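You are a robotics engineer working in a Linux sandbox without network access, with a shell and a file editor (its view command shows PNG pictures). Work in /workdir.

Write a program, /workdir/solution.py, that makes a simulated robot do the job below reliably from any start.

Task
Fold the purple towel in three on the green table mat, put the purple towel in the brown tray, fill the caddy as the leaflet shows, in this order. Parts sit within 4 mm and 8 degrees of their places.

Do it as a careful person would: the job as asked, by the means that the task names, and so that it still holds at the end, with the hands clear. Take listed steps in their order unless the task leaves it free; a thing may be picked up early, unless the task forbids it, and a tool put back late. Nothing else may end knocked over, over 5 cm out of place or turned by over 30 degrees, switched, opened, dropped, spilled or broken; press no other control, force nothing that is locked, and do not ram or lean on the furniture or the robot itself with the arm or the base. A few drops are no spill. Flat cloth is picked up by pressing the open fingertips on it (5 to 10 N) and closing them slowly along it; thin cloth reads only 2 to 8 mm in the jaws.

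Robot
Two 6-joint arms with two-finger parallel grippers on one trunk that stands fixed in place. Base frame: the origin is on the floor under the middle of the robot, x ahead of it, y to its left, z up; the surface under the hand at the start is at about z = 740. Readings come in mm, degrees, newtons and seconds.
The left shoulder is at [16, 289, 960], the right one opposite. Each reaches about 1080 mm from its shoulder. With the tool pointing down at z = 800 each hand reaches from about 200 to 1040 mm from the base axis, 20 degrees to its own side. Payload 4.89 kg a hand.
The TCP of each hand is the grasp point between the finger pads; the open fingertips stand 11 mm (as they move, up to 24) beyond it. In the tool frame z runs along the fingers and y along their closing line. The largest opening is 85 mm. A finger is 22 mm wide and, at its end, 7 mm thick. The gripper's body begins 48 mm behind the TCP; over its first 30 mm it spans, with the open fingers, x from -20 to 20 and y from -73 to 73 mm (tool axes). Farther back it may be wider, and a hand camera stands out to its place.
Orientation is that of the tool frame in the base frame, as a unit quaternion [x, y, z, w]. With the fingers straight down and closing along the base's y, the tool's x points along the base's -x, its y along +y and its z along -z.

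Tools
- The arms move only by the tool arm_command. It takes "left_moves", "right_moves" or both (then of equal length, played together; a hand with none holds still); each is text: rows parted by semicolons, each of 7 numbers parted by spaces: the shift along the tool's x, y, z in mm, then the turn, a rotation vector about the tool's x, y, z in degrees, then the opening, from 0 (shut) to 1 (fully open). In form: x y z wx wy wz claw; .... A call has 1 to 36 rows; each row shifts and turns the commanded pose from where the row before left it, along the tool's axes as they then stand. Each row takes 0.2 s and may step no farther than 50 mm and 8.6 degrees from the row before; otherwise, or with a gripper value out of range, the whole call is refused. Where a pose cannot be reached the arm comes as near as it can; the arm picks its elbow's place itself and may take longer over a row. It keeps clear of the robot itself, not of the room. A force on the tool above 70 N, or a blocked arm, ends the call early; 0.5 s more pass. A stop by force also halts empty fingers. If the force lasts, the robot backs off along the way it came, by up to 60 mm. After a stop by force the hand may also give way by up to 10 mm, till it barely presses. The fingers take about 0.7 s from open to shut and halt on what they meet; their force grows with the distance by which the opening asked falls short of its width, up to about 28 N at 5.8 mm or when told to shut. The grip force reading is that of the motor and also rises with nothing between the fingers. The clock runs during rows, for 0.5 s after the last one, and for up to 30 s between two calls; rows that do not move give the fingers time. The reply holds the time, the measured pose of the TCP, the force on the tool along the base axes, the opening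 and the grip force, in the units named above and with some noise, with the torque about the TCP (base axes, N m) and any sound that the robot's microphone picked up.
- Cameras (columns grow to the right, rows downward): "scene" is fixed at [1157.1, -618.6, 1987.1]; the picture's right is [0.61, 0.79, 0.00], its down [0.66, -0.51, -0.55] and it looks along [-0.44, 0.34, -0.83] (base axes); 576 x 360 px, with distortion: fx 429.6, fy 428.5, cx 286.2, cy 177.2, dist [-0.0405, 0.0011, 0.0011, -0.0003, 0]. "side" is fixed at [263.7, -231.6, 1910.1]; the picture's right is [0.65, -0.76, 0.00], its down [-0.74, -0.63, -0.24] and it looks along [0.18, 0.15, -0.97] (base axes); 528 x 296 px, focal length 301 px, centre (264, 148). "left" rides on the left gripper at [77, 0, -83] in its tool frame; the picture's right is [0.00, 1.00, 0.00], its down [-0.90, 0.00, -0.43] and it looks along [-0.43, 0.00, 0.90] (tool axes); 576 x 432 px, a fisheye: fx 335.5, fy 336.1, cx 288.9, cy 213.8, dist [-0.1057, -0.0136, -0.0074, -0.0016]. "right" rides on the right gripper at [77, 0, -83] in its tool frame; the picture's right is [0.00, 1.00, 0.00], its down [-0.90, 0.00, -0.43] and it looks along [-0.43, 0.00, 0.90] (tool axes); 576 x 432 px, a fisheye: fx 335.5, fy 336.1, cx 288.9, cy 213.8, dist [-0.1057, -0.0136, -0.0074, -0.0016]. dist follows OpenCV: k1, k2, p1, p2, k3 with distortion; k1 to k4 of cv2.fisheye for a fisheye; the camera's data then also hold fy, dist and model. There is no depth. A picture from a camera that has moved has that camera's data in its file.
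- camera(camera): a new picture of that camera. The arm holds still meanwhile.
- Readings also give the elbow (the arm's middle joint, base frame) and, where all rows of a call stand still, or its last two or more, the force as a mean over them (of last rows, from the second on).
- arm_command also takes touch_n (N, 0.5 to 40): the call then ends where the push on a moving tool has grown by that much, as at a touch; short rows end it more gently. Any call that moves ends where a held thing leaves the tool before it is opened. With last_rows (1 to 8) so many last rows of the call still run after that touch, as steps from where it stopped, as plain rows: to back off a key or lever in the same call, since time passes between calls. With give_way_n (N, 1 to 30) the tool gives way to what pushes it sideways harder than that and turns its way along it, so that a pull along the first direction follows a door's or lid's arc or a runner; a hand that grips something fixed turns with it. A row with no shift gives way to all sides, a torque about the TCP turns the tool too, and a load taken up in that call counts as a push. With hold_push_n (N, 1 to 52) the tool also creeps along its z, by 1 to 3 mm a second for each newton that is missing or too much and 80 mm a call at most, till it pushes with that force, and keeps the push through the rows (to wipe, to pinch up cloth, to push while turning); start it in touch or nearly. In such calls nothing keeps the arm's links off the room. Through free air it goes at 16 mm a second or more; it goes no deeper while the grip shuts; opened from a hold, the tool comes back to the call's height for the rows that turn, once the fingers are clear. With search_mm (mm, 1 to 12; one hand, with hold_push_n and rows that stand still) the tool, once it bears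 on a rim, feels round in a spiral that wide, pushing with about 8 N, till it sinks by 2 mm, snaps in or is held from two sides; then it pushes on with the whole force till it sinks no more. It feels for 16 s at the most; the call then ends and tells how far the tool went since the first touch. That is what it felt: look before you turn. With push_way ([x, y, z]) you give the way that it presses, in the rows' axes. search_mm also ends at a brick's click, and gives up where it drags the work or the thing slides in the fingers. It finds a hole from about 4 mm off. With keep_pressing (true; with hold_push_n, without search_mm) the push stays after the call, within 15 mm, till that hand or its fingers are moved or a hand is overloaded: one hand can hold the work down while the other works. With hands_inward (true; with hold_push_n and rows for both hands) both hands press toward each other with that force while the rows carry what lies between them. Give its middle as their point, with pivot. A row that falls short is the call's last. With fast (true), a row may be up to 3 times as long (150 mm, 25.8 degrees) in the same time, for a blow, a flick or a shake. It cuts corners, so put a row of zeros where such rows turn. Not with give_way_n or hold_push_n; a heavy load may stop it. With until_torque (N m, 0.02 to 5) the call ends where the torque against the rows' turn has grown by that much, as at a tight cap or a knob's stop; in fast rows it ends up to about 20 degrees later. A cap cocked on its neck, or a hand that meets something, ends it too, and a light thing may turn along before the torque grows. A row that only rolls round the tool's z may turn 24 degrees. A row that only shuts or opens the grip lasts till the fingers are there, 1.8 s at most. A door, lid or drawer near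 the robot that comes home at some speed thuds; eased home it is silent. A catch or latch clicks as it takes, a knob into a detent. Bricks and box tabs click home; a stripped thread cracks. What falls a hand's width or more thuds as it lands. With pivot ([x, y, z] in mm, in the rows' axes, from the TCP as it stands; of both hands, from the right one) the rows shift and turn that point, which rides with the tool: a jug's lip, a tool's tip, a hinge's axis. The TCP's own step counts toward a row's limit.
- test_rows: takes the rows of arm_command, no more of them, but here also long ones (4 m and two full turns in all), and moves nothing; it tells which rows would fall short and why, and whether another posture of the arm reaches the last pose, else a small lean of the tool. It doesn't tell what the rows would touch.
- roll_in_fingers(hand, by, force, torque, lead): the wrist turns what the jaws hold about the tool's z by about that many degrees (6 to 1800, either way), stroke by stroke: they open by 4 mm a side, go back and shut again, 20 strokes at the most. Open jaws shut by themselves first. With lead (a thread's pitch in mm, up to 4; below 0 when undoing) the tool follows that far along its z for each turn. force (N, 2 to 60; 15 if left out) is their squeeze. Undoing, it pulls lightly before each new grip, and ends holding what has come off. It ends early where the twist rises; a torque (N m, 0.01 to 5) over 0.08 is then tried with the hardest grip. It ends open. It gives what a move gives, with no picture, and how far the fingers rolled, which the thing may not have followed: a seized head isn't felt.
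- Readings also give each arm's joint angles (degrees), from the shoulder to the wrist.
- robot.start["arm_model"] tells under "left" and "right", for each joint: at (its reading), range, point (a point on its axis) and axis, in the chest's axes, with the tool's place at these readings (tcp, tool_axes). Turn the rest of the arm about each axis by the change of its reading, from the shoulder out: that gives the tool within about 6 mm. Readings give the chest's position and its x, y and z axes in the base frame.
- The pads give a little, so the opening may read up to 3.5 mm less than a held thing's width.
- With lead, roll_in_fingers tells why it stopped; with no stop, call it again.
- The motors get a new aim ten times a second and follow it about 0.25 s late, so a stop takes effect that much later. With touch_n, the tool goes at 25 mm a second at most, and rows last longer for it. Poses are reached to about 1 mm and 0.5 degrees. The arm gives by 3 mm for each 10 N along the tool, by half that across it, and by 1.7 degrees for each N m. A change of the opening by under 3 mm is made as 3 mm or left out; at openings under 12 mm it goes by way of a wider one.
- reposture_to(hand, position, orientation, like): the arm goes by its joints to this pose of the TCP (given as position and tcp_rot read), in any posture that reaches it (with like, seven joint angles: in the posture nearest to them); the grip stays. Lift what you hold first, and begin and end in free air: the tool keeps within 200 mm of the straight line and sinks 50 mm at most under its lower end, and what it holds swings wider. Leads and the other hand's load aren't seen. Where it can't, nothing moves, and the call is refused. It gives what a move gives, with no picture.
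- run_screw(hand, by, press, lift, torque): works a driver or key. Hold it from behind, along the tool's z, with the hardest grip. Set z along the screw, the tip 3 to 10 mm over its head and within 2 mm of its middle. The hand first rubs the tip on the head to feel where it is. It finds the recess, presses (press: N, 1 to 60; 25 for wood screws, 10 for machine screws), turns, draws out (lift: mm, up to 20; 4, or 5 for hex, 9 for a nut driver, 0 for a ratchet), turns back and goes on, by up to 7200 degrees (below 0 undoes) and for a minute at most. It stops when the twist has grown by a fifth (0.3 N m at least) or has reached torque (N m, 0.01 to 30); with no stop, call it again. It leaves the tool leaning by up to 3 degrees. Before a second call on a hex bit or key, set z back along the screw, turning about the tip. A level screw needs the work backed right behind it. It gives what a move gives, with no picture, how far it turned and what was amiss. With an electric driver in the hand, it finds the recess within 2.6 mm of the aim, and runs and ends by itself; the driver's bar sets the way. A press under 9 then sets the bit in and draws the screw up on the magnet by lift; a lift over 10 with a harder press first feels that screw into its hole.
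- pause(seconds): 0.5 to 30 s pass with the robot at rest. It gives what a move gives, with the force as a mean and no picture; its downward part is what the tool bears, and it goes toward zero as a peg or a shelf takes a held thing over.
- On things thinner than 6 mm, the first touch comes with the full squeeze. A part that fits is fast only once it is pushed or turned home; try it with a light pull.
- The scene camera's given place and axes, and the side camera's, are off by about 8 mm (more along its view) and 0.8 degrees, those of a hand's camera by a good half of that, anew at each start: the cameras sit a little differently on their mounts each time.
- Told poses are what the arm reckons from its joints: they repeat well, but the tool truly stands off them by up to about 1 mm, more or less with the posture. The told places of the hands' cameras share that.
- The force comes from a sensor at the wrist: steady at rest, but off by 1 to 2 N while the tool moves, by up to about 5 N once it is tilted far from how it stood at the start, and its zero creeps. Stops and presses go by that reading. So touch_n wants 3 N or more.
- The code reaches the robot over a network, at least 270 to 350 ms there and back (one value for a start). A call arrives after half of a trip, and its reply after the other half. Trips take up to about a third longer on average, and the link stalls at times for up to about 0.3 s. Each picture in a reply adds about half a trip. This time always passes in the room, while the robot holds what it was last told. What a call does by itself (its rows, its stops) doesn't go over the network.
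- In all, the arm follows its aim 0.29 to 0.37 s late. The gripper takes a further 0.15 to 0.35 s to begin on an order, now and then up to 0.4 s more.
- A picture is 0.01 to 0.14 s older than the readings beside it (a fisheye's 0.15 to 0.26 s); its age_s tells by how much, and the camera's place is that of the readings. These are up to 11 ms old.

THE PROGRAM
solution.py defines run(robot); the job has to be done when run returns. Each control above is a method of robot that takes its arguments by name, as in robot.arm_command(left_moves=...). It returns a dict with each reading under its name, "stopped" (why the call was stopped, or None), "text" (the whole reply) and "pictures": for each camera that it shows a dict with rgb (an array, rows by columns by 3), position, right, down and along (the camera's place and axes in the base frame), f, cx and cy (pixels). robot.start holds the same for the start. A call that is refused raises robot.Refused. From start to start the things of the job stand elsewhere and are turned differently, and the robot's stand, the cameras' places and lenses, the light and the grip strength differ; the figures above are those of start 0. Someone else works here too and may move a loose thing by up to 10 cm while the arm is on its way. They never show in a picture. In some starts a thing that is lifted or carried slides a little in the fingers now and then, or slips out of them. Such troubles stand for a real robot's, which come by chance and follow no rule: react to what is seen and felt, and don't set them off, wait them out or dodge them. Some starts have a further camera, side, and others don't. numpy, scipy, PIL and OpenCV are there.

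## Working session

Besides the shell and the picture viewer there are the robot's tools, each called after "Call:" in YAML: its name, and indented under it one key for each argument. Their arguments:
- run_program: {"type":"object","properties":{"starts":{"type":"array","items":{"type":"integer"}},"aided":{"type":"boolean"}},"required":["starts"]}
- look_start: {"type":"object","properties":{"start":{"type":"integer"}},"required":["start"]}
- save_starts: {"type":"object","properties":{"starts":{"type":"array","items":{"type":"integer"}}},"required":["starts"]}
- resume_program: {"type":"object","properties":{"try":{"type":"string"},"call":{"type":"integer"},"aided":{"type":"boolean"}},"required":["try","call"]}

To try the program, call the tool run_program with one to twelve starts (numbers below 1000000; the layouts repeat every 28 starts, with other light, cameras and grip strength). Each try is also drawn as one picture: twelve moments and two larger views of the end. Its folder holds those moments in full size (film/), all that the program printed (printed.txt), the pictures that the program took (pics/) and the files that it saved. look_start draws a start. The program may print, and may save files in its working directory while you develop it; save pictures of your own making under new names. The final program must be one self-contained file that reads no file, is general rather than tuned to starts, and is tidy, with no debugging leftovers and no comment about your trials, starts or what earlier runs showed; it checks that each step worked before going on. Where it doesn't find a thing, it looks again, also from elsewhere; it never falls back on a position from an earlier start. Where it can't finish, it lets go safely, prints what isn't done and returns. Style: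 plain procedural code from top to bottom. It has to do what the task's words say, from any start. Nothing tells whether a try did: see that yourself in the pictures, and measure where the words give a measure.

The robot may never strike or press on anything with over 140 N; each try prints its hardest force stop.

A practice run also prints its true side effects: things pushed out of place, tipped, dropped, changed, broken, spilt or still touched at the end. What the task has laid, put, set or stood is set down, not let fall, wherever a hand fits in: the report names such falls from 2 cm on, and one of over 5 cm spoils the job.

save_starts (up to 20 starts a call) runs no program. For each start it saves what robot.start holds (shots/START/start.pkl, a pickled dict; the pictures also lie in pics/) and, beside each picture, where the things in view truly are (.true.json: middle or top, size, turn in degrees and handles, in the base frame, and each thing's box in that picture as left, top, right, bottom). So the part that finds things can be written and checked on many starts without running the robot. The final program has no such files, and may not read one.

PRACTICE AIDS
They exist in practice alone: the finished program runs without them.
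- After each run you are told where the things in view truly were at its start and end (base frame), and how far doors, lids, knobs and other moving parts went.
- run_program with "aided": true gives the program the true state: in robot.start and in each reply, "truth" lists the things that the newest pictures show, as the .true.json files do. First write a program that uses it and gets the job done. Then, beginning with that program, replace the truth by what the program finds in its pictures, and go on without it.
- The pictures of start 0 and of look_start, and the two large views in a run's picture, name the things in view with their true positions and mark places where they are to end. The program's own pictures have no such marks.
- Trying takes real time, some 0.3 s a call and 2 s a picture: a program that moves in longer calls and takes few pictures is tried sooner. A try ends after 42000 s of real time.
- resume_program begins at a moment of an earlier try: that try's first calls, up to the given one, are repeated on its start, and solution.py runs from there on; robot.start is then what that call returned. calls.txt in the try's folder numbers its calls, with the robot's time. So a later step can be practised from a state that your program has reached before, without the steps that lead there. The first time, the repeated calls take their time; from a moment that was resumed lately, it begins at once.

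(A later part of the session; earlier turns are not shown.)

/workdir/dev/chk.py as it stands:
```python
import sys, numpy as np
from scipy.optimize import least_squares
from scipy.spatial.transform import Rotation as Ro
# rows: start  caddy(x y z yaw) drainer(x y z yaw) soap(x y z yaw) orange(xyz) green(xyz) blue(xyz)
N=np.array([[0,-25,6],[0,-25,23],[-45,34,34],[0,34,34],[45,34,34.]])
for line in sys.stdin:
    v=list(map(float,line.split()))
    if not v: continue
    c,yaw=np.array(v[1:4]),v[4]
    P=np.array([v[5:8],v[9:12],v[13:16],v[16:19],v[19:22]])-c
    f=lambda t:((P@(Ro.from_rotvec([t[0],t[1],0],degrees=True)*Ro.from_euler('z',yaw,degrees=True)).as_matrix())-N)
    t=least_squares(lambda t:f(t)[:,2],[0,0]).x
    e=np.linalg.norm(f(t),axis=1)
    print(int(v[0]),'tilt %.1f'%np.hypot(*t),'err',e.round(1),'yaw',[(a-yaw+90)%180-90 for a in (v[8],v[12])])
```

View /tmp/m.png

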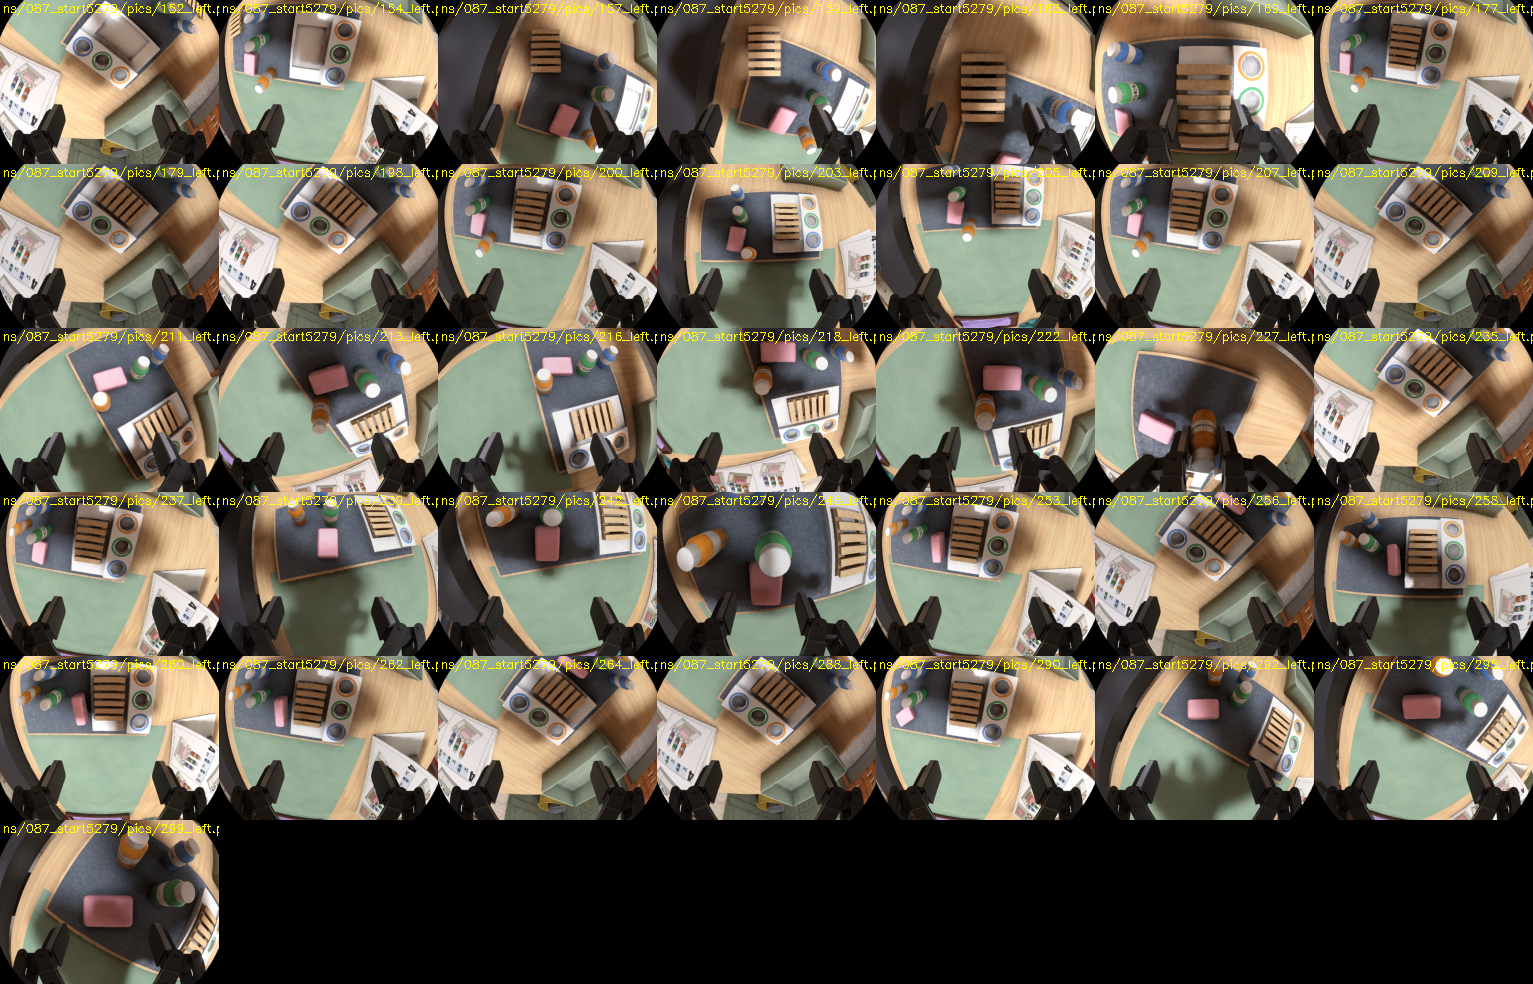

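```bash
cd /workdir && cat > dev/events.py <<'E'
import sys,glob
for r in sys.argv[1:]:
    c=[l.split()[3] for l in open(r+'/calls.txt') if len(l.split())>3]
    ev=[i+1 for i in range(1,len(c)) if c[i]=='camera' and c[i-1]=='pause']
    lone=[];i=0;pairs=0
    while i<len(ev):
        if i+1<len(ev) and sum(x=='arm_command' for x in c[ev[i]:ev[i+1]])==3: i+=2;pairs+=1
        else: lone.append((ev[i],''.join(x[0] for x in c[ev[i]-4:ev[i]+8])));i+=1
    print(r,pairs,lone)
E
python3 dev/events.py runs/087_* runs/088_*
```

```text
runs/087_start5047 9 [(98, 'aapcapaaaapa')]
runs/087_start5076 7 [(26, 'aapcaaapaaac'), (133, 'aapcapaaaaap')]
runs/087_start5105 7 [(90, 'aapcapaaacac'), (122, 'aapcapaaaapa')]
runs/087_start5134 9 [(98, 'aapcapaaaapa')]
runs/087_start5163 6 []
runs/087_start5192 7 []
runs/087_start5221 7 [(98, 'aapcapaaaapa')]
runs/087_start5250 7 []
runs/087_start5279 8 [(60, 'aapcapaaacac'), (91, 'aapcapaaaapa'), (153, 'aapcaaapaaac'), (205, 'aapcaaapaaca')]
runs/087_start5308 7 [(70, 'aapcapaaacac')]
runs/087_start5337 8 [(78, 'aapcapaaacac'), (109, 'aapcapaaaapa')]
runs/087_start5366 7 [(65, 'aapcapaaacac'), (96, 'aapcapaaaapa')]
runs/088_start5395 8 [(70, 'aapcapaaacac'), (102, 'aapcapaaaapa')]
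runs/088_start5424 6 [(80, 'aapcapaaacac')]
runs/088_start5453 7 [(98, 'aapcapaaaapa')]
runs/088_start5482 8 [(98, 'aapcapaaaaap')]
runs/088_start5511 7 [(108, 'aapcapaaacac'), (139, 'aapcapaaaaap')]
runs/088_start5540 8 [(117, 'aapcapaaacac'), (148, 'aapcapaaaapa')]
runs/088_start5569 6 [(70, 'aapcapaaacac'), (101, 'aapcapaaaapa')]
runs/088_start5598 7 [(88, 'aapcapaaacac')]
runs/088_start5627 6 [(80, 'aapcapaaaapa')]
runs/088_start5656 7 [(89, 'aapcapaaacac'), (120, 'aapcapaaaapa')]
runs/088_start5685 6 [(98, 'aapcapaaacaa'), (166, 'aapcapaaaapa'), (205, 'aapcaacacaca')]
runs/088_start5714 7 [(140, 'aapcapaaaaap'), (221, 'aapcaacacccc')]
```

Call:
run_program:
  starts: [5743,5772,5801,5830,7027,7048,7072,7092,7127,7159,7169,7198]

```text
start 5743: the program ran to its end; ended at 618 s after 271 calls; force stops 0; side effects: none; picture: runs/089_start5743/film.png
truly, at the start (base frame, mm): purple towel middle [505.0, -259.0, 743.0], its own corners [[349.0, -483.0, 744.0], [647.0, -486.0, 743.0], [655.0, -44.0, 745.0], [357.0, -41.0, 742.0]], 100% lying open; green table mat top [505.0, -260.0, 740.0], turned -90.0 degrees; tray top [499.0, -623.0, 745.0], turned -95.0 degrees; white soap caddy middle [624.0, 20.0, 759.0], turned 58.0 degrees; slatted drainer middle [353.0, 144.0, 756.0], turned -124.0 degrees; pink soap middle [358.0, -66.0, 754.0], turned -165.0 degrees; small orange bottle middle [481.0, 88.0, 784.0], turned -113.0 degrees; small green bottle middle [449.0, -72.0, 781.0], turned -1.0 degrees; small blue bottle middle [450.0, 147.0, 784.0], turned -90.0 degrees; brown tray middle [499.0, -623.0, 754.0], turned -95.0 degrees; caddy board middle [490.0, 85.0, 744.0], turned -90.0 degrees
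truly, at the end (base frame, mm): purple towel middle [498.0, -624.0, 757.0], its own corners [[351.0, -546.0, 748.0], [642.0, -565.0, 783.0], [633.0, -696.0, 757.0], [369.0, -663.0, 755.0]], 33% lying open; green table mat top [505.0, -260.0, 740.0], turned -90.0 degrees; tray top [499.0, -623.0, 745.0], turned -95.0 degrees; white soap caddy middle [623.0, 21.0, 759.0], turned 58.0 degrees; slatted drainer middle [645.0, 8.0, 765.0], turned -122.0 degrees; pink soap middle [645.0, 6.0, 782.0], turned -122.0 degrees; small orange bottle middle [571.0, 1.0, 793.0], turned -56.0 degrees; small green bottle middle [595.0, 38.0, 793.0], turned -11.0 degrees; small blue bottle middle [619.0, 77.0, 793.0], turned -34.0 degrees; brown tray middle [499.0, -623.0, 754.0], turned -95.0 degrees; green linen box middle [666.0, 261.0, 775.0], turned -90.0 degrees
Done: the towel lies folded in the tray and the caddy is filled.

start 5772: the program ran to its end; ended at 541 s after 250 calls; force stops 0; side effects: none; picture: runs/089_start5772/film.png
truly, at the start (base frame, mm): purple towel middle [455.0, -109.0, 743.0], its own corners [[299.0, -333.0, 744.0], [597.0, -336.0, 743.0], [605.0, 106.0, 745.0], [307.0, 109.0, 743.0]], 100% lying open; green table mat top [455.0, -110.0, 740.0], turned -90.0 degrees; tray top [467.0, -512.0, 745.0], turned -85.0 degrees; white soap caddy middle [556.0, 181.0, 759.0], turned 33.0 degrees; slatted drainer middle [390.0, 312.0, 756.0], turned -46.0 degrees; pink soap middle [311.0, 112.0, 756.0], turned -124.0 degrees; small orange bottle middle [401.0, 86.0, 781.0], turned -176.0 degrees; small green bottle middle [407.0, 228.0, 784.0], turned -164.0 degrees; small blue bottle middle [466.0, 313.0, 784.0], turned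 79.0 degrees; caddy board middle [434.0, 234.0, 744.0], turned -88.0 degrees; green linen box middle [610.0, 420.0, 775.0], turned -90.0 degrees; leaflet middle [826.0, -37.0, 873.0], turned -97.0 degrees; brown tray middle [467.0, -512.0, 754.0], turned -85.0 degrees; teal t-shirt middle [790.0, -613.0, 770.0], its own corners (two of the hem, then the upper outer ends) [[736.0, -629.0, 741.0], [748.0, -567.0, 741.0], [772.0, -517.0, 741.0], [835.0, -631.0, 741.0]], the middle of its top edge [778.0, -562.0, 773.0], 21% lying open
truly, at the end (base frame, mm): purple towel middle [465.0, -512.0, 757.0], its own corners [[304.0, -467.0, 748.0], [594.0, -425.0, 780.0], [611.0, -560.0, 757.0], [335.0, -577.0, 750.0]], 34% lying open; green table mat top [455.0, -110.0, 740.0], turned -90.0 degrees; tray top [467.0, -512.0, 745.0], turned -85.0 degrees; white soap caddy middle [556.0, 181.0, 759.0], turned 33.0 degrees; slatted drainer middle [570.0, 160.0, 765.0], turned 32.0 degrees; pink soap middle [570.0, 161.0, 782.0], turned -148.0 degrees; small orange bottle middle [500.0, 185.0, 793.0], turned -152.0 degrees; small green bottle middle [538.0, 210.0, 793.0], turned -175.0 degrees; small blue bottle middle [575.0, 235.0, 793.0], turned 109.0 degrees; brown tray middle [467.0, -512.0, 754.0], turned -85.0 degrees; green linen box middle [610.0, 420.0, 775.0], turned -90.0 degrees; caddy board middle [434.0, 234.0, 744.0], turned -88.0 degrees; banded pack of pillowcases middle [378.0, -886.0, 967.0], turned 179.0 degrees; banded pack of pillowcases middle [378.0, -886.0, 932.0], turned -178.0 degrees; banded pack of pillowcases middle [377.0, -886.0, 897.0], turned -178.0 degrees; teal t-shirt middle [790.0, -613.0, 770.0], its own corners (two of the hem, then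 the upper outer ends) [[736.0, -629.0, 741.0], [748.0, -567.0, 741.0], [772.0, -517.0, 741.0], [835.0, -631.0, 741.0]], the middle of its top edge [778.0, -562.0, 773.0], 21% lying open
Done: the towel lies folded in the tray and the caddy is filled.

start 5801: the program ran to its end; ended at 473 s after 215 calls; force stops 0; side effects: none; picture: runs/089_start5801/film.png
truly, at the start (base frame, mm): purple towel middle [405.0, -209.0, 743.0], its own corners [[249.0, -433.0, 744.0], [547.0, -436.0, 743.0], [555.0, 6.0, 745.0], [257.0, 9.0, 743.0]], 100% lying open; green table mat top [405.0, -210.0, 740.0], turned -90.0 degrees; tray top [396.0, -591.0, 745.0], turned -82.0 degrees; white soap caddy middle [511.0, 142.0, 759.0], turned -90.0 degrees; slatted drainer middle [268.0, 227.0, 753.0], turned 175.0 degrees; pink soap middle [316.0, 119.0, 757.0], turned -14.0 degrees; small orange bottle middle [419.0, 33.0, 776.0], turned 157.0 degrees; small green bottle middle [338.0, 40.0, 776.0], turned 112.0 degrees; small blue bottle middle [342.0, 222.0, 784.0], turned 63.0 degrees; brown tray middle [396.0, -591.0, 754.0], turned -82.0 degrees; caddy board middle [419.0, 143.0, 744.0], turned -90.0 degrees; teal t-shirt middle [740.0, -713.0, 770.0], its own corners (two of the hem, then the upper outer ends) [[686.0, -729.0, 741.0], [699.0, -666.0, 741.0], [722.0, -617.0, 741.0], [785.0, -730.0, 741.0]], the middle of its top edge [728.0, -662.0, 773.0], 21% lying open; green linen box middle [560.0, 320.0, 775.0], turned -90.0 degrees; leaflet middle [745.0, -185.0, 873.0], turned -105.0 degrees
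truly, at the end (base frame, mm): purple towel middle [396.0, -605.0, 759.0], its own corners [[238.0, -562.0, 748.0], [532.0, -532.0, 775.0], [536.0, -655.0, 755.0], [260.0, -659.0, 749.0]], 30% lying open; green table mat top [405.0, -210.0, 740.0], turned -90.0 degrees; tray top [396.0, -591.0, 745.0], turned -82.0 degrees; white soap caddy middle [511.0, 142.0, 759.0], turned -90.0 degrees; slatted drainer middle [487.0, 142.0, 765.0], turned 90.0 degrees; pink soap middle [486.0, 142.0, 782.0], turned -90.0 degrees; small orange bottle middle [545.0, 187.0, 793.0], turned 97.0 degrees; small green bottle middle [545.0, 142.0, 793.0], turned 112.0 degrees; small blue bottle middle [545.0, 97.0, 793.0], turned 4.0 degrees; brown tray middle [396.0, -591.0, 754.0], turned -82.0 degrees; green linen box middle [560.0, 320.0, 775.0], turned -90.0 degrees; caddy board middle [419.0, 142.0, 744.0], turned -90.0 degrees; leaflet middle [745.0, -185.0, 873.0], turned -105.0 degrees
Done: the towel lies folded in the tray and the caddy is filled.

start 5830: the program ran to its end; ended at 569 s after 251 calls; force stops 0; side effects: none; picture: runs/089_start5830/film.png
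truly, at the start (base frame, mm): purple towel middle [605.0, -209.0, 743.0], its own corners [[449.0, -433.0, 744.0], [747.0, -436.0, 743.0], [755.0, 6.0, 745.0], [457.0, 9.0, 743.0]], 100% lying open; green table mat top [605.0, -210.0, 740.0], turned -90.0 degrees; tray top [603.0, -614.0, 745.0], turned -103.0 degrees; white soap caddy middle [715.0, 124.0, 759.0], turned 169.0 degrees; slatted drainer middle [529.0, 228.0, 756.0], turned -74.0 degrees; pink soap middle [511.0, 109.0, 757.0], turned 172.0 degrees; small orange bottle middle [596.0, 89.0, 784.0], turned -74.0 degrees; small green bottle middle [632.0, -19.0, 781.0], turned -116.0 degrees; small blue bottle middle [445.0, 50.0, 776.0], turned -146.0 degrees; caddy board middle [638.0, 142.0, 744.0], turned -91.0 degrees; brown tray middle [603.0, -614.0, 754.0], turned -103.0 degrees; green linen box middle [732.0, 324.0, 775.0], turned -88.0 degrees; leaflet middle [977.0, -140.0, 873.0], turned -88.0 degrees
truly, at the end (base frame, mm): purple towel middle [606.0, -619.0, 760.0], its own corners [[481.0, -518.0, 775.0], [748.0, -589.0, 751.0], [730.0, -675.0, 754.0], [449.0, -639.0, 751.0]], 29% lying open; green table mat top [605.0, -210.0, 740.0], turned -90.0 degrees; tray top [603.0, -614.0, 745.0], turned -103.0 degrees; white soap caddy middle [714.0, 123.0, 759.0], turned 169.0 degrees; slatted drainer middle [719.0, 147.0, 765.0], turned -11.0 degrees; pink soap middle [720.0, 147.0, 782.0], turned 169.0 degrees; small orange bottle middle [752.0, 80.0, 793.0], turned -70.0 degrees; small green bottle middle [708.0, 89.0, 793.0], turned -158.0 degrees; small blue bottle middle [664.0, 98.0, 793.0], turned -95.0 degrees; brown tray middle [603.0, -614.0, 754.0], turned -103.0 degrees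; green linen box middle [732.0, 324.0, 775.0], turned -88.0 degrees
Done: the towel lies folded in the tray and the caddy is filled.

start 7027: the program ran to its end; ended at 507 s after 231 calls; force stops 0; side effects: none; picture: runs/089_start7027/film.png
truly, at the start (base frame, mm): purple towel middle [405.0, -109.0, 743.0], its own corners [[249.0, -333.0, 744.0], [547.0, -336.0, 743.0], [555.0, 106.0, 745.0], [257.0, 109.0, 743.0]], 100% lying open; green table mat top [405.0, -110.0, 740.0], turned -90.0 degrees; tray top [401.0, -477.0, 745.0], turned -89.0 degrees; white soap caddy middle [490.0, 191.0, 759.0], turned -141.0 degrees; slatted drainer middle [256.0, 280.0, 756.0], turned -122.0 degrees; pink soap middle [341.0, 240.0, 757.0], turned 100.0 degrees; small orange bottle middle [329.0, 89.0, 781.0], turned 148.0 degrees; small green bottle middle [361.0, 162.0, 784.0], turned -72.0 degrees; small blue bottle middle [350.0, 297.0, 784.0], turned -90.0 degrees; green linen box middle [547.0, 424.0, 775.0], turned -88.0 degrees; leaflet middle [761.0, 71.0, 873.0], turned -72.0 degrees; caddy board middle [390.0, 235.0, 744.0], turned -90.0 degrees; brown tray middle [401.0, -477.0, 754.0], turned -89.0 degrees
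truly, at the end (base frame, mm): purple towel middle [397.0, -480.0, 757.0], its own corners [[246.0, -419.0, 748.0], [538.0, -407.0, 780.0], [539.0, -541.0, 756.0], [252.0, -536.0, 754.0]], 33% lying open; green table mat top [405.0, -110.0, 740.0], turned -90.0 degrees; tray top [401.0, -477.0, 745.0], turned -89.0 degrees; white soap caddy middle [491.0, 190.0, 759.0], turned -141.0 degrees; slatted drainer middle [475.0, 209.0, 765.0], turned -141.0 degrees; pink soap middle [475.0, 209.0, 782.0], turned 38.0 degrees; small orange bottle middle [547.0, 192.0, 793.0], turned 171.0 degrees; small green bottle middle [512.0, 164.0, 793.0], turned -82.0 degrees; small blue bottle middle [477.0, 136.0, 793.0], turned -51.0 degrees; brown tray middle [401.0, -477.0, 754.0], turned -89.0 degrees; green linen box middle [547.0, 424.0, 775.0], turned -88.0 degrees; caddy board middle [390.0, 235.0, 744.0], turned -90.0 degrees; teal t-shirt middle [740.0, -613.0, 770.0], its own corners (two of the hem, then the upper outer ends) [[686.0, -629.0, 741.0], [698.0, -567.0, 741.0], [722.0, -517.0, 741.0], [785.0, -631.0, 741.0]], the middle of its top edge [728.0, -562.0, 773.0], 21% lying open; banded pack of pillowcases middle [328.0, -886.0, 967.0], turned 179.0 degrees; banded pack of pillowcases middle [328.0, -886.0, 932.0], turned -178.0 degrees; banded pack of pillowcases middle [327.0, -886.0, 897.0], turned -178.0 degrees
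Done: the towel lies folded in the tray and the caddy is filled.

start 7048: the program ran to its end; ended at 595 s after 252 calls; force stops 0; side effects: none; picture: runs/089_start7048/film.png
truly, at the start (base frame, mm): purple towel middle [505.0, -209.0, 743.0], its own corners [[349.0, -433.0, 744.0], [647.0, -436.0, 743.0], [655.0, 6.0, 743.0], [357.0, 9.0, 743.0]], 100% lying open; green table mat top [505.0, -210.0, 740.0], turned -90.0 degrees; tray top [525.0, -615.0, 745.0], turned -96.0 degrees; white soap caddy middle [597.0, 37.0, 759.0], turned 174.0 degrees; slatted drainer middle [357.0, 200.0, 756.0], turned 4.0 degrees; pink soap middle [372.0, 80.0, 757.0], turned 0.0 degrees; small orange bottle middle [379.0, -16.0, 781.0], turned 141.0 degrees; small green bottle middle [486.0, 78.0, 784.0], turned -18.0 degrees; small blue bottle middle [585.0, 190.0, 784.0], turned 51.0 degrees; brown tray middle [525.0, -615.0, 754.0], turned -96.0 degrees; caddy board middle [490.0, 135.0, 744.0], turned -90.0 degrees; green linen box middle [669.0, 314.0, 775.0], turned -92.0 degrees; leaflet middle [873.0, -125.0, 873.0], turned -77.0 degrees; teal t-shirt middle [840.0, -713.0, 770.0], its own corners (two of the hem, then the upper outer ends) [[786.0, -729.0, 741.0], [799.0, -666.0, 741.0], [822.0, -617.0, 741.0], [885.0, -730.0, 741.0]], the middle of its top edge [828.0, -662.0, 773.0], 21% lying open
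truly, at the end (base frame, mm): purple towel middle [521.0, -621.0, 758.0], its own corners [[383.0, -532.0, 748.0], [673.0, -582.0, 776.0], [650.0, -704.0, 756.0], [375.0, -637.0, 752.0]], 31% lying open; green table mat top [505.0, -210.0, 740.0], turned -90.0 degrees; tray top [525.0, -615.0, 745.0], turned -96.0 degrees; white soap caddy middle [597.0, 36.0, 758.0], turned 175.0 degrees; slatted drainer middle [600.0, 61.0, 767.0], turned -6.0 degrees; pink soap middle [599.0, 59.0, 784.0], turned -6.0 degrees; small orange bottle middle [639.0, -6.0, 788.0], turned 132.0 degrees; small green bottle middle [593.0, -2.0, 788.0], turned -29.0 degrees; small blue bottle middle [549.0, 2.0, 788.0], turned 73.0 degrees; brown tray middle [525.0, -615.0, 754.0], turned -96.0 degrees; green linen box middle [669.0, 314.0, 775.0], turned -92.0 degrees; caddy board middle [490.0, 135.0, 744.0], turned -90.0 degrees
Done: the towel lies folded in the tray and the caddy is filled.

start 7072: the program ran to its end; ended at 643 s after 297 calls; force stops 0; side effects: none; picture: runs/089_start7072/film.png
truly, at the start (base frame, mm): purple towel middle [555.0, -109.0, 743.0], its own corners [[399.0, -333.0, 744.0], [697.0, -336.0, 743.0], [705.0, 106.0, 745.0], [407.0, 109.0, 742.0]], 100% lying open; green table mat top [555.0, -110.0, 740.0], turned -90.0 degrees; tray top [540.0, -508.0, 745.0], turned -94.0 degrees; white soap caddy middle [647.0, 152.0, 759.0], turned -85.0 degrees; slatted drainer middle [405.0, 286.0, 756.0], turned 102.0 degrees; pink soap middle [422.0, 180.0, 757.0], turned 0.0 degrees; small orange bottle middle [540.0, 152.0, 784.0], turned -107.0 degrees; small green bottle middle [413.0, 98.0, 781.0], turned 20.0 degrees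; small blue bottle middle [604.0, 263.0, 784.0], turned -64.0 degrees; caddy board middle [540.0, 235.0, 744.0], turned -90.0 degrees; brown tray middle [540.0, -508.0, 754.0], turned -94.0 degrees; green linen box middle [634.0, 424.0, 775.0], turned -87.0 degrees; leaflet middle [912.0, 57.0, 873.0], turned -90.0 degrees; teal t-shirt middle [890.0, -613.0, 770.0], its own corners (two of the hem, then the upper outer ends) [[836.0, -629.0, 741.0], [849.0, -566.0, 741.0], [872.0, -517.0, 741.0], [935.0, -630.0, 741.0]], the middle of its top edge [878.0, -562.0, 773.0], 21% lying open
truly, at the end (base frame, mm): purple towel middle [535.0, -518.0, 759.0], its own corners [[395.0, -427.0, 748.0], [687.0, -472.0, 776.0], [666.0, -596.0, 755.0], [391.0, -535.0, 749.0]], 32% lying open; green table mat top [555.0, -110.0, 740.0], turned -90.0 degrees; tray top [540.0, -508.0, 745.0], turned -94.0 degrees; white soap caddy middle [648.0, 152.0, 759.0], turned -85.0 degrees; slatted drainer middle [623.0, 150.0, 765.0], turned 95.0 degrees; pink soap middle [624.0, 150.0, 782.0], turned -85.0 degrees; small orange bottle middle [678.0, 200.0, 793.0], turned -159.0 degrees; small green bottle middle [682.0, 156.0, 793.0], turned 22.0 degrees; small blue bottle middle [686.0, 111.0, 793.0], turned -115.0 degrees; brown tray middle [540.0, -508.0, 754.0], turned -94.0 degrees; green linen box middle [634.0, 424.0, 775.0], turned -87.0 degrees; caddy board middle [540.0, 235.0, 744.0], turned -90.0 degrees; banded pack of pillowcases middle [478.0, -886.0, 967.0], turned 179.0 degrees; banded pack of pillowcases middle [478.0, -886.0, 932.0], turned -178.0 degrees; banded pack of pillowcases middle [478.0, -886.0, 897.0], turned -178.0 degrees
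Done: the towel lies folded in the tray and the caddy is filled.

start 7092: the program ran to its end; ended at 632 s after 282 calls; force stops 0; side effects: none; picture: runs/089_start7092/film.png
truly, at the start (base frame, mm): purple towel middle [554.0, -159.0, 746.0], its own corners [[405.0, -375.0, 771.0], [694.0, -387.0, 743.0], [703.0, 55.0, 744.0], [410.0, 51.0, 756.0]], 99% lying open; green table mat top [555.0, -160.0, 740.0], turned -90.0 degrees; tray top [565.0, -483.0, 745.0], turned -105.0 degrees; white soap caddy middle [658.0, 169.0, 759.0], turned -91.0 degrees; slatted drainer middle [403.0, 252.0, 753.0], turned -91.0 degrees; pink soap middle [451.0, 27.0, 749.0], turned -134.0 degrees; small orange bottle middle [575.0, 35.0, 758.0], turned -3.0 degrees; small green bottle middle [493.0, 131.0, 784.0], turned 1.0 degrees; small blue bottle middle [504.0, 228.0, 784.0], turned -136.0 degrees; brown tray middle [565.0, -483.0, 754.0], turned -105.0 degrees; caddy board middle [557.0, 172.0, 744.0], turned -91.0 degrees; green linen box middle [688.0, 373.0, 775.0], turned -89.0 degrees; leaflet middle [916.0, -50.0, 873.0], turned -84.0 degrees
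truly, at the end (base frame, mm): purple towel middle [560.0, -488.0, 758.0], its own corners [[424.0, -395.0, 748.0], [712.0, -455.0, 777.0], [685.0, -574.0, 757.0], [407.0, -486.0, 754.0]], 31% lying open; green table mat top [555.0, -160.0, 740.0], turned -90.0 degrees; tray top [565.0, -483.0, 745.0], turned -105.0 degrees; white soap caddy middle [659.0, 169.0, 759.0], turned -91.0 degrees; slatted drainer middle [634.0, 169.0, 765.0], turned -90.0 degrees; pink soap middle [634.0, 170.0, 782.0], turned -90.0 degrees; small orange bottle middle [694.0, 214.0, 793.0], turned -63.0 degrees; small green bottle middle [693.0, 169.0, 793.0], turned 3.0 degrees; small blue bottle middle [692.0, 124.0, 793.0], turned 163.0 degrees; brown tray middle [565.0, -483.0, 754.0], turned -105.0 degrees; green linen box middle [688.0, 373.0, 775.0], turned -89.0 degrees; caddy board middle [557.0, 172.0, 744.0], turned -91.0 degrees
Done: the towel lies folded in the tray and the caddy is filled.

start 7127: the program ran to its end; ended at 505 s after 231 calls; force stops 0; side effects: none; picture: runs/089_start7127/film.png
truly, at the start (base frame, mm): purple towel middle [405.0, -159.0, 743.0], its own corners [[249.0, -383.0, 744.0], [547.0, -386.0, 743.0], [552.0, 56.0, 744.0], [258.0, 59.0, 743.0]], 100% lying open; green table mat top [405.0, -160.0, 740.0], turned -90.0 degrees; tray top [404.0, -529.0, 745.0], turned -82.0 degrees; white soap caddy middle [482.0, 185.0, 759.0], turned -90.0 degrees; slatted drainer middle [249.0, 244.0, 756.0], turned -72.0 degrees; pink soap middle [318.0, 133.0, 757.0], turned 83.0 degrees; small orange bottle middle [462.0, 83.0, 762.0], turned -78.0 degrees; small green bottle middle [358.0, 195.0, 784.0], turned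 97.0 degrees; small blue bottle middle [350.0, 247.0, 784.0], turned -90.0 degrees; leaflet middle [752.0, -44.0, 873.0], turned -76.0 degrees; caddy board middle [390.0, 185.0, 744.0], turned -90.0 degrees; green linen box middle [559.0, 371.0, 775.0], turned -92.0 degrees; teal t-shirt middle [740.0, -663.0, 770.0], its own corners (two of the hem, then the upper outer ends) [[686.0, -679.0, 741.0], [699.0, -616.0, 741.0], [722.0, -567.0, 741.0], [785.0, -680.0, 741.0]], the middle of its top edge [728.0, -612.0, 773.0], 21% lying open; brown tray middle [404.0, -529.0, 754.0], turned -82.0 degrees
truly, at the end (base frame, mm): purple towel middle [396.0, -532.0, 759.0], its own corners [[238.0, -483.0, 748.0], [532.0, -453.0, 773.0], [540.0, -575.0, 754.0], [260.0, -597.0, 756.0]], 32% lying open; green table mat top [405.0, -160.0, 740.0], turned -90.0 degrees; tray top [404.0, -529.0, 745.0], turned -82.0 degrees; white soap caddy middle [482.0, 185.0, 759.0], turned -90.0 degrees; slatted drainer middle [457.0, 184.0, 765.0], turned -90.0 degrees; pink soap middle [458.0, 187.0, 782.0], turned 90.0 degrees; small orange bottle middle [516.0, 230.0, 793.0], turned -144.0 degrees; small green bottle middle [515.0, 185.0, 793.0], turned 98.0 degrees; small blue bottle middle [516.0, 140.0, 793.0], turned -152.0 degrees; brown tray middle [404.0, -529.0, 754.0], turned -82.0 degrees; green linen box middle [559.0, 371.0, 775.0], turned -92.0 degrees; caddy board middle [390.0, 185.0, 744.0], turned -90.0 degrees; teal t-shirt middle [740.0, -663.0, 770.0], its own corners (two of the hem, then the upper outer ends) [[686.0, -679.0, 741.0], [699.0, -616.0, 741.0], [722.0, -567.0, 741.0], [785.0, -680.0, 741.0]], the middle of its top edge [728.0, -612.0, 773.0],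 21% lying open
Done: the towel lies folded in the tray and the caddy is filled.

start 7159: the program ran to its end; ended at 611 s after 275 calls; force stops 0; side effects: none; picture: runs/089_start7159/film.png
truly, at the start (base frame, mm): purple towel middle [605.0, -209.0, 743.0], its own corners [[449.0, -433.0, 744.0], [747.0, -436.0, 743.0], [755.0, 6.0, 744.0], [457.0, 9.0, 743.0]], 100% lying open; green table mat top [605.0, -210.0, 740.0], turned -90.0 degrees; tray top [618.0, -591.0, 745.0], turned -95.0 degrees; white soap caddy middle [749.0, 98.0, 759.0], turned -109.0 degrees; slatted drainer middle [476.0, 220.0, 756.0], turned 71.0 degrees; pink soap middle [546.0, 130.0, 757.0], turned -27.0 degrees; small orange bottle middle [621.0, 1.0, 781.0], turned 153.0 degrees; small green bottle middle [469.0, 74.0, 784.0], turned 39.0 degrees; small blue bottle middle [399.0, 138.0, 753.0], turned -90.0 degrees; caddy board middle [590.0, 135.0, 744.0], turned -90.0 degrees; green linen box middle [737.0, 313.0, 775.0], turned -90.0 degrees; brown tray middle [618.0, -591.0, 754.0], turned -95.0 degrees; leaflet middle [963.0, -58.0, 873.0], turned -96.0 degrees
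truly, at the end (base frame, mm): purple towel middle [622.0, -580.0, 758.0], its own corners [[487.0, -489.0, 764.0], [770.0, -530.0, 748.0], [752.0, -630.0, 754.0], [467.0, -609.0, 756.0]], 31% lying open; green table mat top [605.0, -210.0, 740.0], turned -90.0 degrees; tray top [618.0, -591.0, 745.0], turned -95.0 degrees; white soap caddy middle [751.0, 97.0, 758.0], turned -108.0 degrees; slatted drainer middle [729.0, 105.0, 767.0], turned 72.0 degrees; pink soap middle [730.0, 105.0, 784.0], turned -109.0 degrees; small orange bottle middle [800.0, 130.0, 788.0], turned -141.0 degrees; small green bottle middle [786.0, 87.0, 789.0], turned 35.0 degrees; small blue bottle middle [772.0, 44.0, 791.0], turned 58.0 degrees; brown tray middle [618.0, -591.0, 754.0], turned -95.0 degrees; green linen box middle [737.0, 313.0, 775.0], turned -90.0 degrees; caddy board middle [590.0, 135.0, 744.0], turned -90.0 degrees
Done: the towel lies folded in the tray and the caddy is filled.

start 7169: the program ran to its end; ended at 578 s after 260 calls; force stops 0; side effects: none; picture: runs/089_start7169/film.png
truly, at the start (base frame, mm): purple towel middle [605.0, -259.0, 743.0], its own corners [[449.0, -482.0, 746.0], [747.0, -486.0, 743.0], [755.0, -44.0, 745.0], [457.0, -41.0, 743.0]], 100% lying open; green table mat top [605.0, -260.0, 740.0], turned -90.0 degrees; tray top [612.0, -629.0, 745.0], turned -99.0 degrees; white soap caddy middle [697.0, 3.0, 759.0], turned -57.0 degrees; slatted drainer middle [459.0, 175.0, 756.0], turned 110.0 degrees; pink soap middle [519.0, 27.0, 757.0], turned 114.0 degrees; small orange bottle middle [527.0, -54.0, 781.0], turned -73.0 degrees; small green bottle middle [580.0, 4.0, 784.0], turned -53.0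 degrees; small blue bottle middle [605.0, 146.0, 784.0], turned 93.0 degrees; caddy board middle [601.0, 91.0, 744.0], turned -89.0 degrees; brown tray middle [612.0, -629.0, 754.0], turned -99.0 degrees
truly, at the end (base frame, mm): purple towel middle [617.0, -634.0, 759.0], its own corners [[487.0, -530.0, 750.0], [760.0, -595.0, 750.0], [742.0, -680.0, 755.0], [469.0, -652.0, 756.0]], 31% lying open; green table mat top [605.0, -260.0, 740.0], turned -90.0 degrees; tray top [612.0, -629.0, 745.0], turned -99.0 degrees; white soap caddy middle [698.0, 4.0, 759.0], turned -57.0 degrees; slatted drainer middle [677.0, -10.0, 765.0], turned 123.0 degrees; pink soap middle [677.0, -11.0, 782.0], turned 123.0 degrees; small orange bottle middle [702.0, 61.0, 793.0], turned -86.0 degrees; small green bottle middle [726.0, 22.0, 793.0], turned -34.0 degrees; small blue bottle middle [751.0, -16.0, 793.0], turned 38.0 degrees; brown tray middle [612.0, -629.0, 754.0], turned -99.0 degrees; green linen box middle [760.0, 270.0, 775.0], turned -90.0 degrees
Done: the towel lies folded in the tray and the caddy is filled.

start 7198: the program ran to its end; ended at 590 s after 260 calls; force stops 0; side effects: none; picture: runs/089_start7198/film.png
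truly, at the start (base frame, mm): purple towel middle [605.0, -159.0, 743.0], its own corners [[449.0, -383.0, 744.0], [747.0, -386.0, 743.0], [755.0, 56.0, 745.0], [457.0, 59.0, 743.0]], 100% lying open; green table mat top [605.0, -160.0, 740.0], turned -90.0 degrees; tray top [602.0, -544.0, 745.0], turned -79.0 degrees; white soap caddy middle [710.0, 136.0, 759.0], turned 154.0 degrees; slatted drainer middle [444.0, 288.0, 754.0], turned -74.0 degrees; pink soap middle [517.0, 29.0, 755.0], turned -8.0 degrees; small orange bottle middle [491.0, 98.0, 784.0], turned 84.0 degrees; small green bottle middle [586.0, 100.0, 784.0], turned -100.0 degrees; small blue bottle middle [613.0, 267.0, 784.0], turned 24.0 degrees; caddy board middle [577.0, 182.0, 744.0], turned -90.0 degrees; green linen box middle [750.0, 372.0, 775.0], turned -89.0 degrees; brown tray middle [602.0, -544.0, 754.0], turned -79.0 degrees
truly, at the end (base frame, mm): purple towel middle [604.0, -540.0, 760.0], its own corners [[450.0, -484.0, 761.0], [724.0, -466.0, 749.0], [746.0, -548.0, 754.0], [464.0, -613.0, 753.0]], 29% lying open; green table mat top [605.0, -160.0, 740.0], turned -90.0 degrees; tray top [602.0, -544.0, 745.0], turned -79.0 degrees; white soap caddy middle [710.0, 136.0, 759.0], turned 154.0 degrees; slatted drainer middle [722.0, 159.0, 765.0], turned -26.0 degrees; pink soap middle [721.0, 159.0, 782.0], turned -25.0 degrees; small orange bottle middle [737.0, 86.0, 793.0], turned 88.0 degrees; small green bottle middle [696.0, 105.0, 793.0], turned -111.0 degrees; small blue bottle middle [655.0, 125.0, 793.0], turned 12.0 degrees; brown tray middle [602.0, -544.0, 754.0], turned -79.0 degrees; green linen box middle [750.0, 372.0, 775.0], turned -89.0 degrees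; caddy board middle [577.0, 182.0, 744.0], turned -90.0 degrees
Done: the towel lies folded in the tray and the caddy is filled.
```

```bash
cd /workdir && python3 dev/chk.py <<'E'
5743 623 21 759 58 645 8 765 -122 645 6 782 -122 571 1 793 595 38 793 619 77 793
5772 556 181 759 33 570 160 765 32 570 161 782 -148 500 185 793 538 210 793 575 235 793
5801 511 142 759 -90 487 142 765 90 486 142 782 -90 545 187 793 545 142 793 545 97 793
5830 714 123 759 169 719 147 765 -11 720 147 782 169 752 80 793 708 89 793 664 98 793
7027 491 190 759 -141 475 209 765 -141 475 209 782 38 547 192 793 512 164 793 477 136 793
7048 597 36 758 175 600 61 767 -6 599 59 784 -6 639 -6 788 593 -2 788 549 2 788
7072 648 152 759 -85 623 150 765 95 624 150 782 -85 678 200 793 682 156 793 686 111 793
7092 659 169 759 -91 634 169 765 -90 634 170 782 -90 694 214 793 693 169 793 692 124 793
7127 482 185 759 -90 457 184 765 -90 458 187 782 90 516 230 793 515 185 793 516 140 793
7159 751 97 758 -108 729 105 767 72 730 105 784 -109 800 130 788 786 87 789 772 44 791
7169 698 4 759 -57 677 -10 765 123 677 -11 782 123 702 61 793 726 22 793 751 -16 793
7198 710 136 759 154 722 159 765 -26 721 159 782 -25 737 86 793 696 105 793 655 125 793
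E
python3 dev/events.py runs/089_*
python3 - <<'E'
import cv2,glob,numpy as np
runs=sorted(glob.glob('/workdir/runs/089_*'))
for cam,out,box in (('left','/tmp/m.png',(0,320,100,476)),('right','/tmp/n.png',(10,330,100,476))):
    ims=[]
    for r in runs:
        im=cv2.imread(sorted(glob.glob(r+f'/pics/*{cam}.png'))[-1])[box[0]:box[1],box[2]:box[3]].copy()
        cv2.putText(im,r[-4:],(2,14),0,0.5,(0,0,255),1); ims.append(im)
    cv2.imwrite(out,np.vstack([np.hstack(ims[i:i+4]) for i in range(0,12,4)]))
E
cmp solution.py runs/089_start7198/solution.py && cmp solution.py runs/087_start5047/solution.py && echo same; grep -n "DEV\|log(\|log_\|open(\|truth\|TRUTH\|pickle" solution.py; awk 'length>120' solution.py; python3 -m pyflakes solution.py 2>&1 | head
```

```text
5743 tilt 0.0 err [0.8 1.9 0.7 1.3 1. ] yaw [0.0, 0.0]
5772 tilt 0.0 err [0.4 1.  0.3 0.7 1. ] yaw [-1.0, -1.0]
5801 tilt 0.0 err [1. 0. 0. 0. 0.] yaw [0.0, 0.0]
5830 tilt 0.0 err [0.6 1.3 1.1 0.8 0.7] yaw [0.0, 0.0]
7027 tilt 0.0 err [0.5 0.5 0.4 0.6 0.9] yaw [0.0, -1.0]
7048 tilt 6.4 err [1.3 0.9 0.8 0.9 0.5] yaw [-1.0, -1.0]
7072 tilt 0.0 err [0.2 0.9 0.2 1.  0.9] yaw [0.0, 0.0]
7092 tilt 0.0 err [0.4 0.6 0.6 0.6 0.6] yaw [1.0, 1.0]
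7127 tilt 0.0 err [1.  2.2 0.  1.  0. ] yaw [0.0, 0.0]
7159 tilt 5.4 err [1.4 1.  0.9 0.6 0.9] yaw [0.0, -1.0]
7169 tilt 0.0 err [0.4 1.4 0.7 0.7 0.8] yaw [0.0, 0.0]
7198 tilt 0.0 err [1.2 0.5 1.5 1.  0.4] yaw [0.0, 1.0]
runs/089_start5743 7 [(88, 'aapcapaaacaa'), (99, 'aapcapaaacac')]
runs/089_start5772 7 [(109, 'aapcapaaaapa')]
runs/089_start5801 5 []
runs/089_start5830 7 [(78, 'aapcapaaacac'), (109, 'aapcapaaaapa')]
runs/089_start7027 6 []
runs/089_start7048 6 [(80, 'aapcapaaacac'), (111, 'aapcapaaaaap')]
runs/089_start7072 7 [(72, 'aapcapaaacac'), (163, 'aapcaaapaaca')]
runs/089_start7092 7 [(108, 'aapcapaaacac'), (139, 'aapcapaaaaap')]
runs/089_start7127 6 [(60, 'aapcapaaacac')]
runs/089_start7159 8 [(90, 'aapcapaaaapa')]
runs/089_start7169 6 [(76, 'aapcapaaacaa'), (119, 'aapcapaaaapa')]
runs/089_start7198 7 [(88, 'aapcapaaacac'), (119, 'aapcapaaaapa')]
same
372:    red, green, blue = np.moveaxis(np.log(cv2.GaussianBlur(rgb.astype(np.float32), (0, 0), 1.5) + 8), 2, 0)
388:    logs = np.minimum(np.log(cv2.GaussianBlur(rgb, (0, 0), 0.7) + 8) + gains, 5.57)
python3.13: No module named pyflakes
```

View /tmp/m.png

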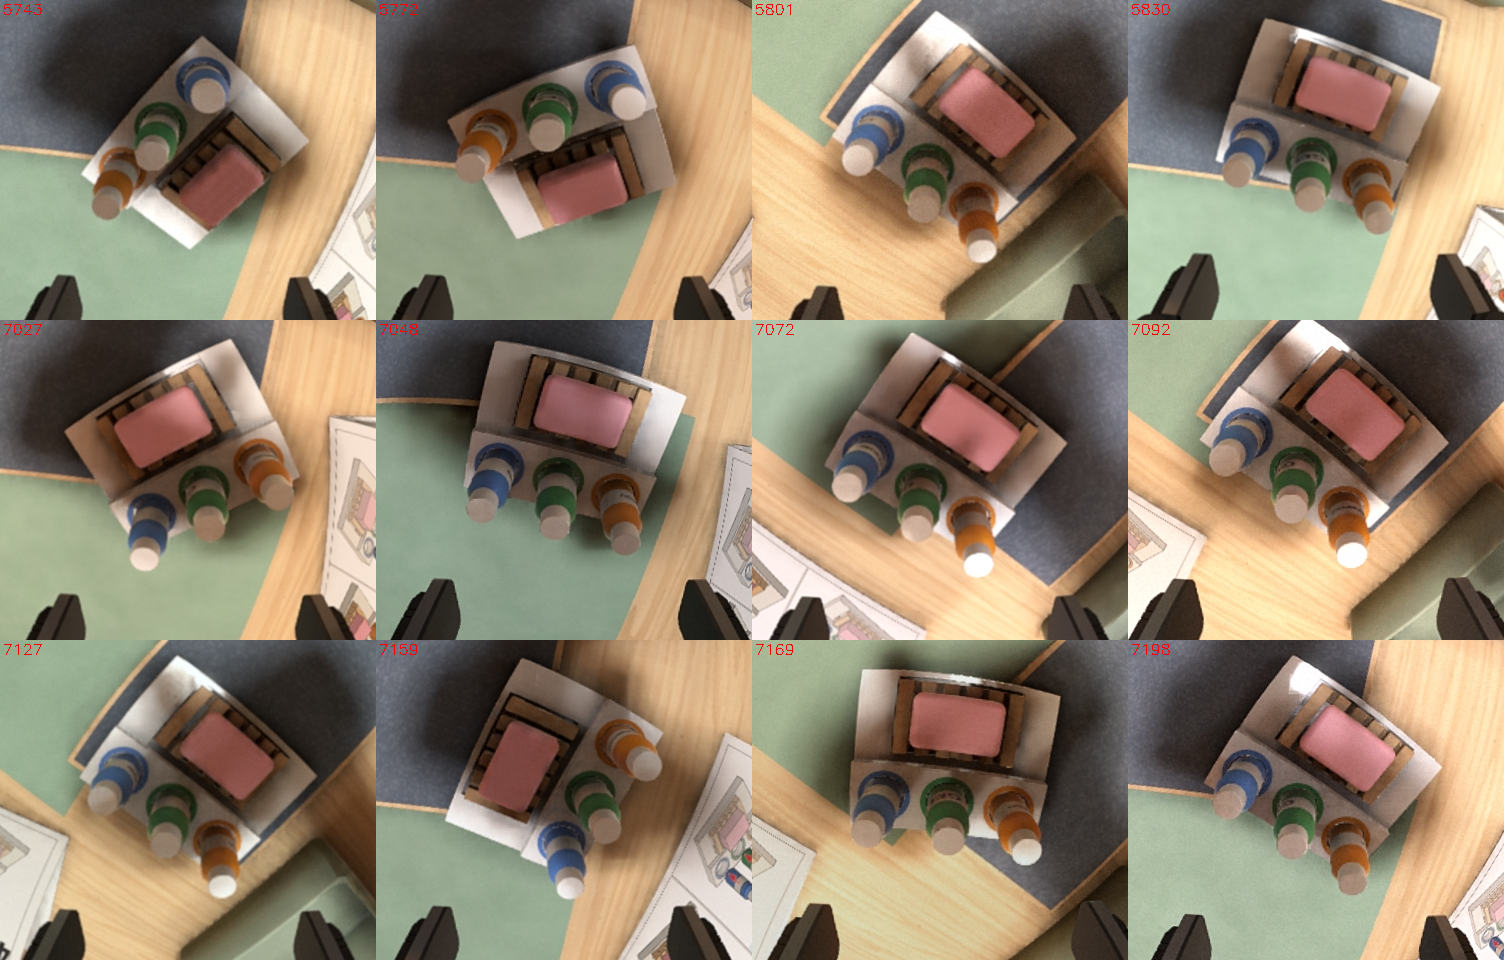

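View /tmp/n.png

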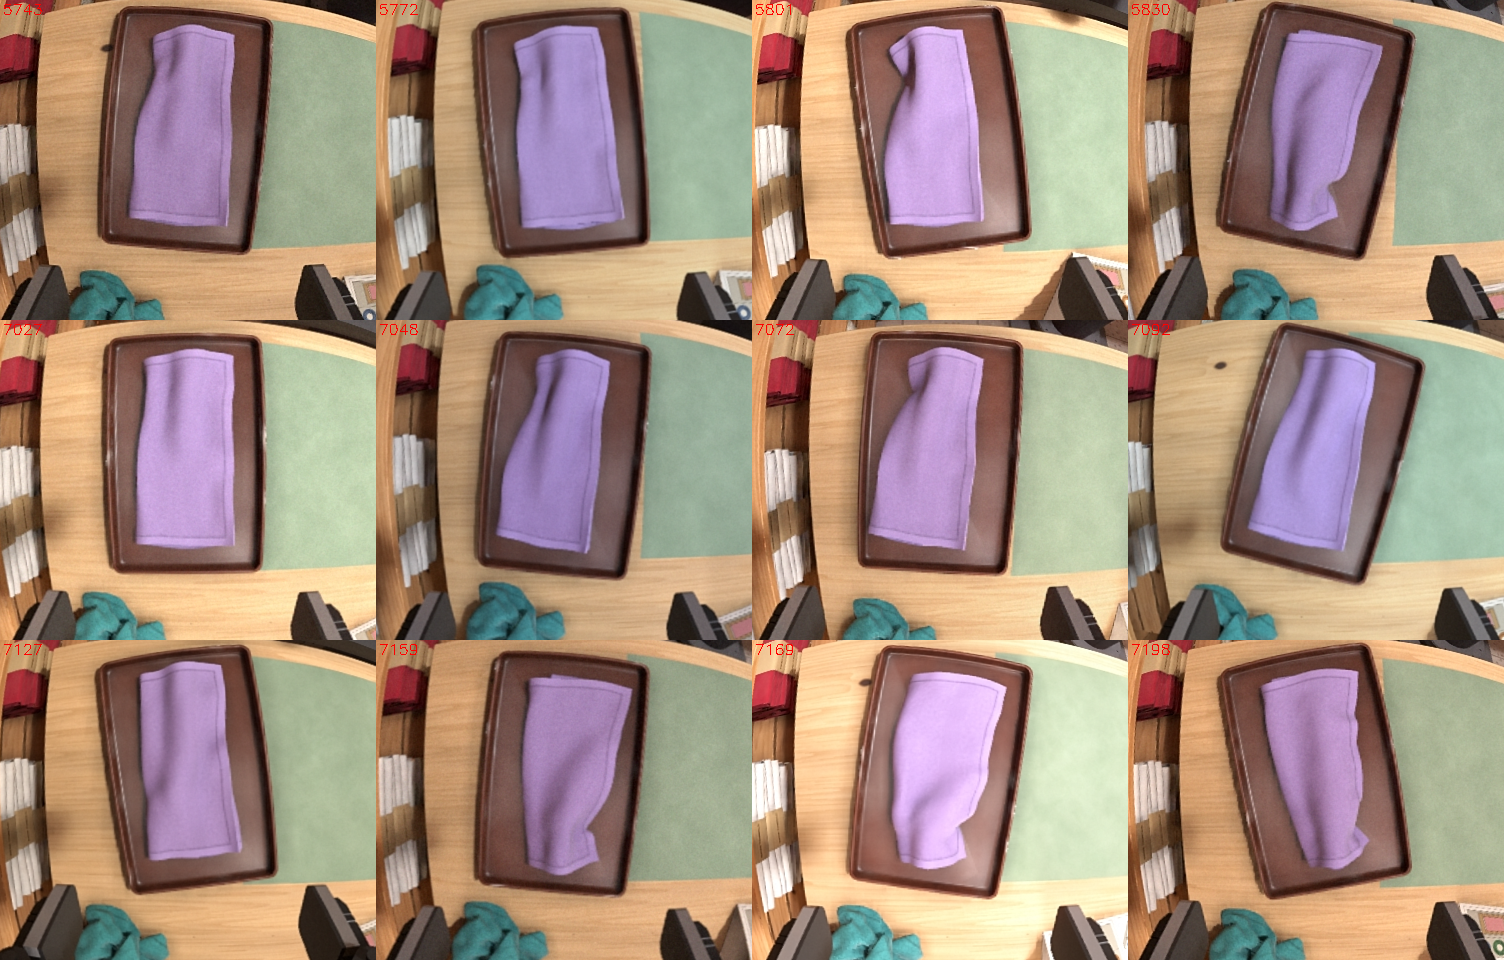

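```bash
cd /workdir && python3 - <<'E'
import cv2,glob,numpy as np
rows=[]
for r,call in (('087_start5076',26),('088_start5685',205),('088_start5714',221),('089_start7072',163)):
    c=[l.split()[3] for l in open(f'runs/{r}/calls.txt') if len(l.split())>3]
    k=c[:call].count('camera')-1
    pics=[p for p in sorted(glob.glob(f'runs/{r}/pics/*.png')) if '/000_' not in p]
    ims=[]
    for p in pics[k-1:k+5]:
        im=cv2.resize(cv2.imread(p),None,fx=.45,fy=.45,interpolation=cv2.INTER_AREA)
        cv2.putText(im,r[-4:]+' '+p.split('/')[-1][:-4],(2,14),0,0.5,(0,255,255),1); ims.append(im)
    rows.append(np.hstack(ims))
cv2.imwrite('/tmp/m.png',np.vstack(rows))
E
```

```text
(no output)
```

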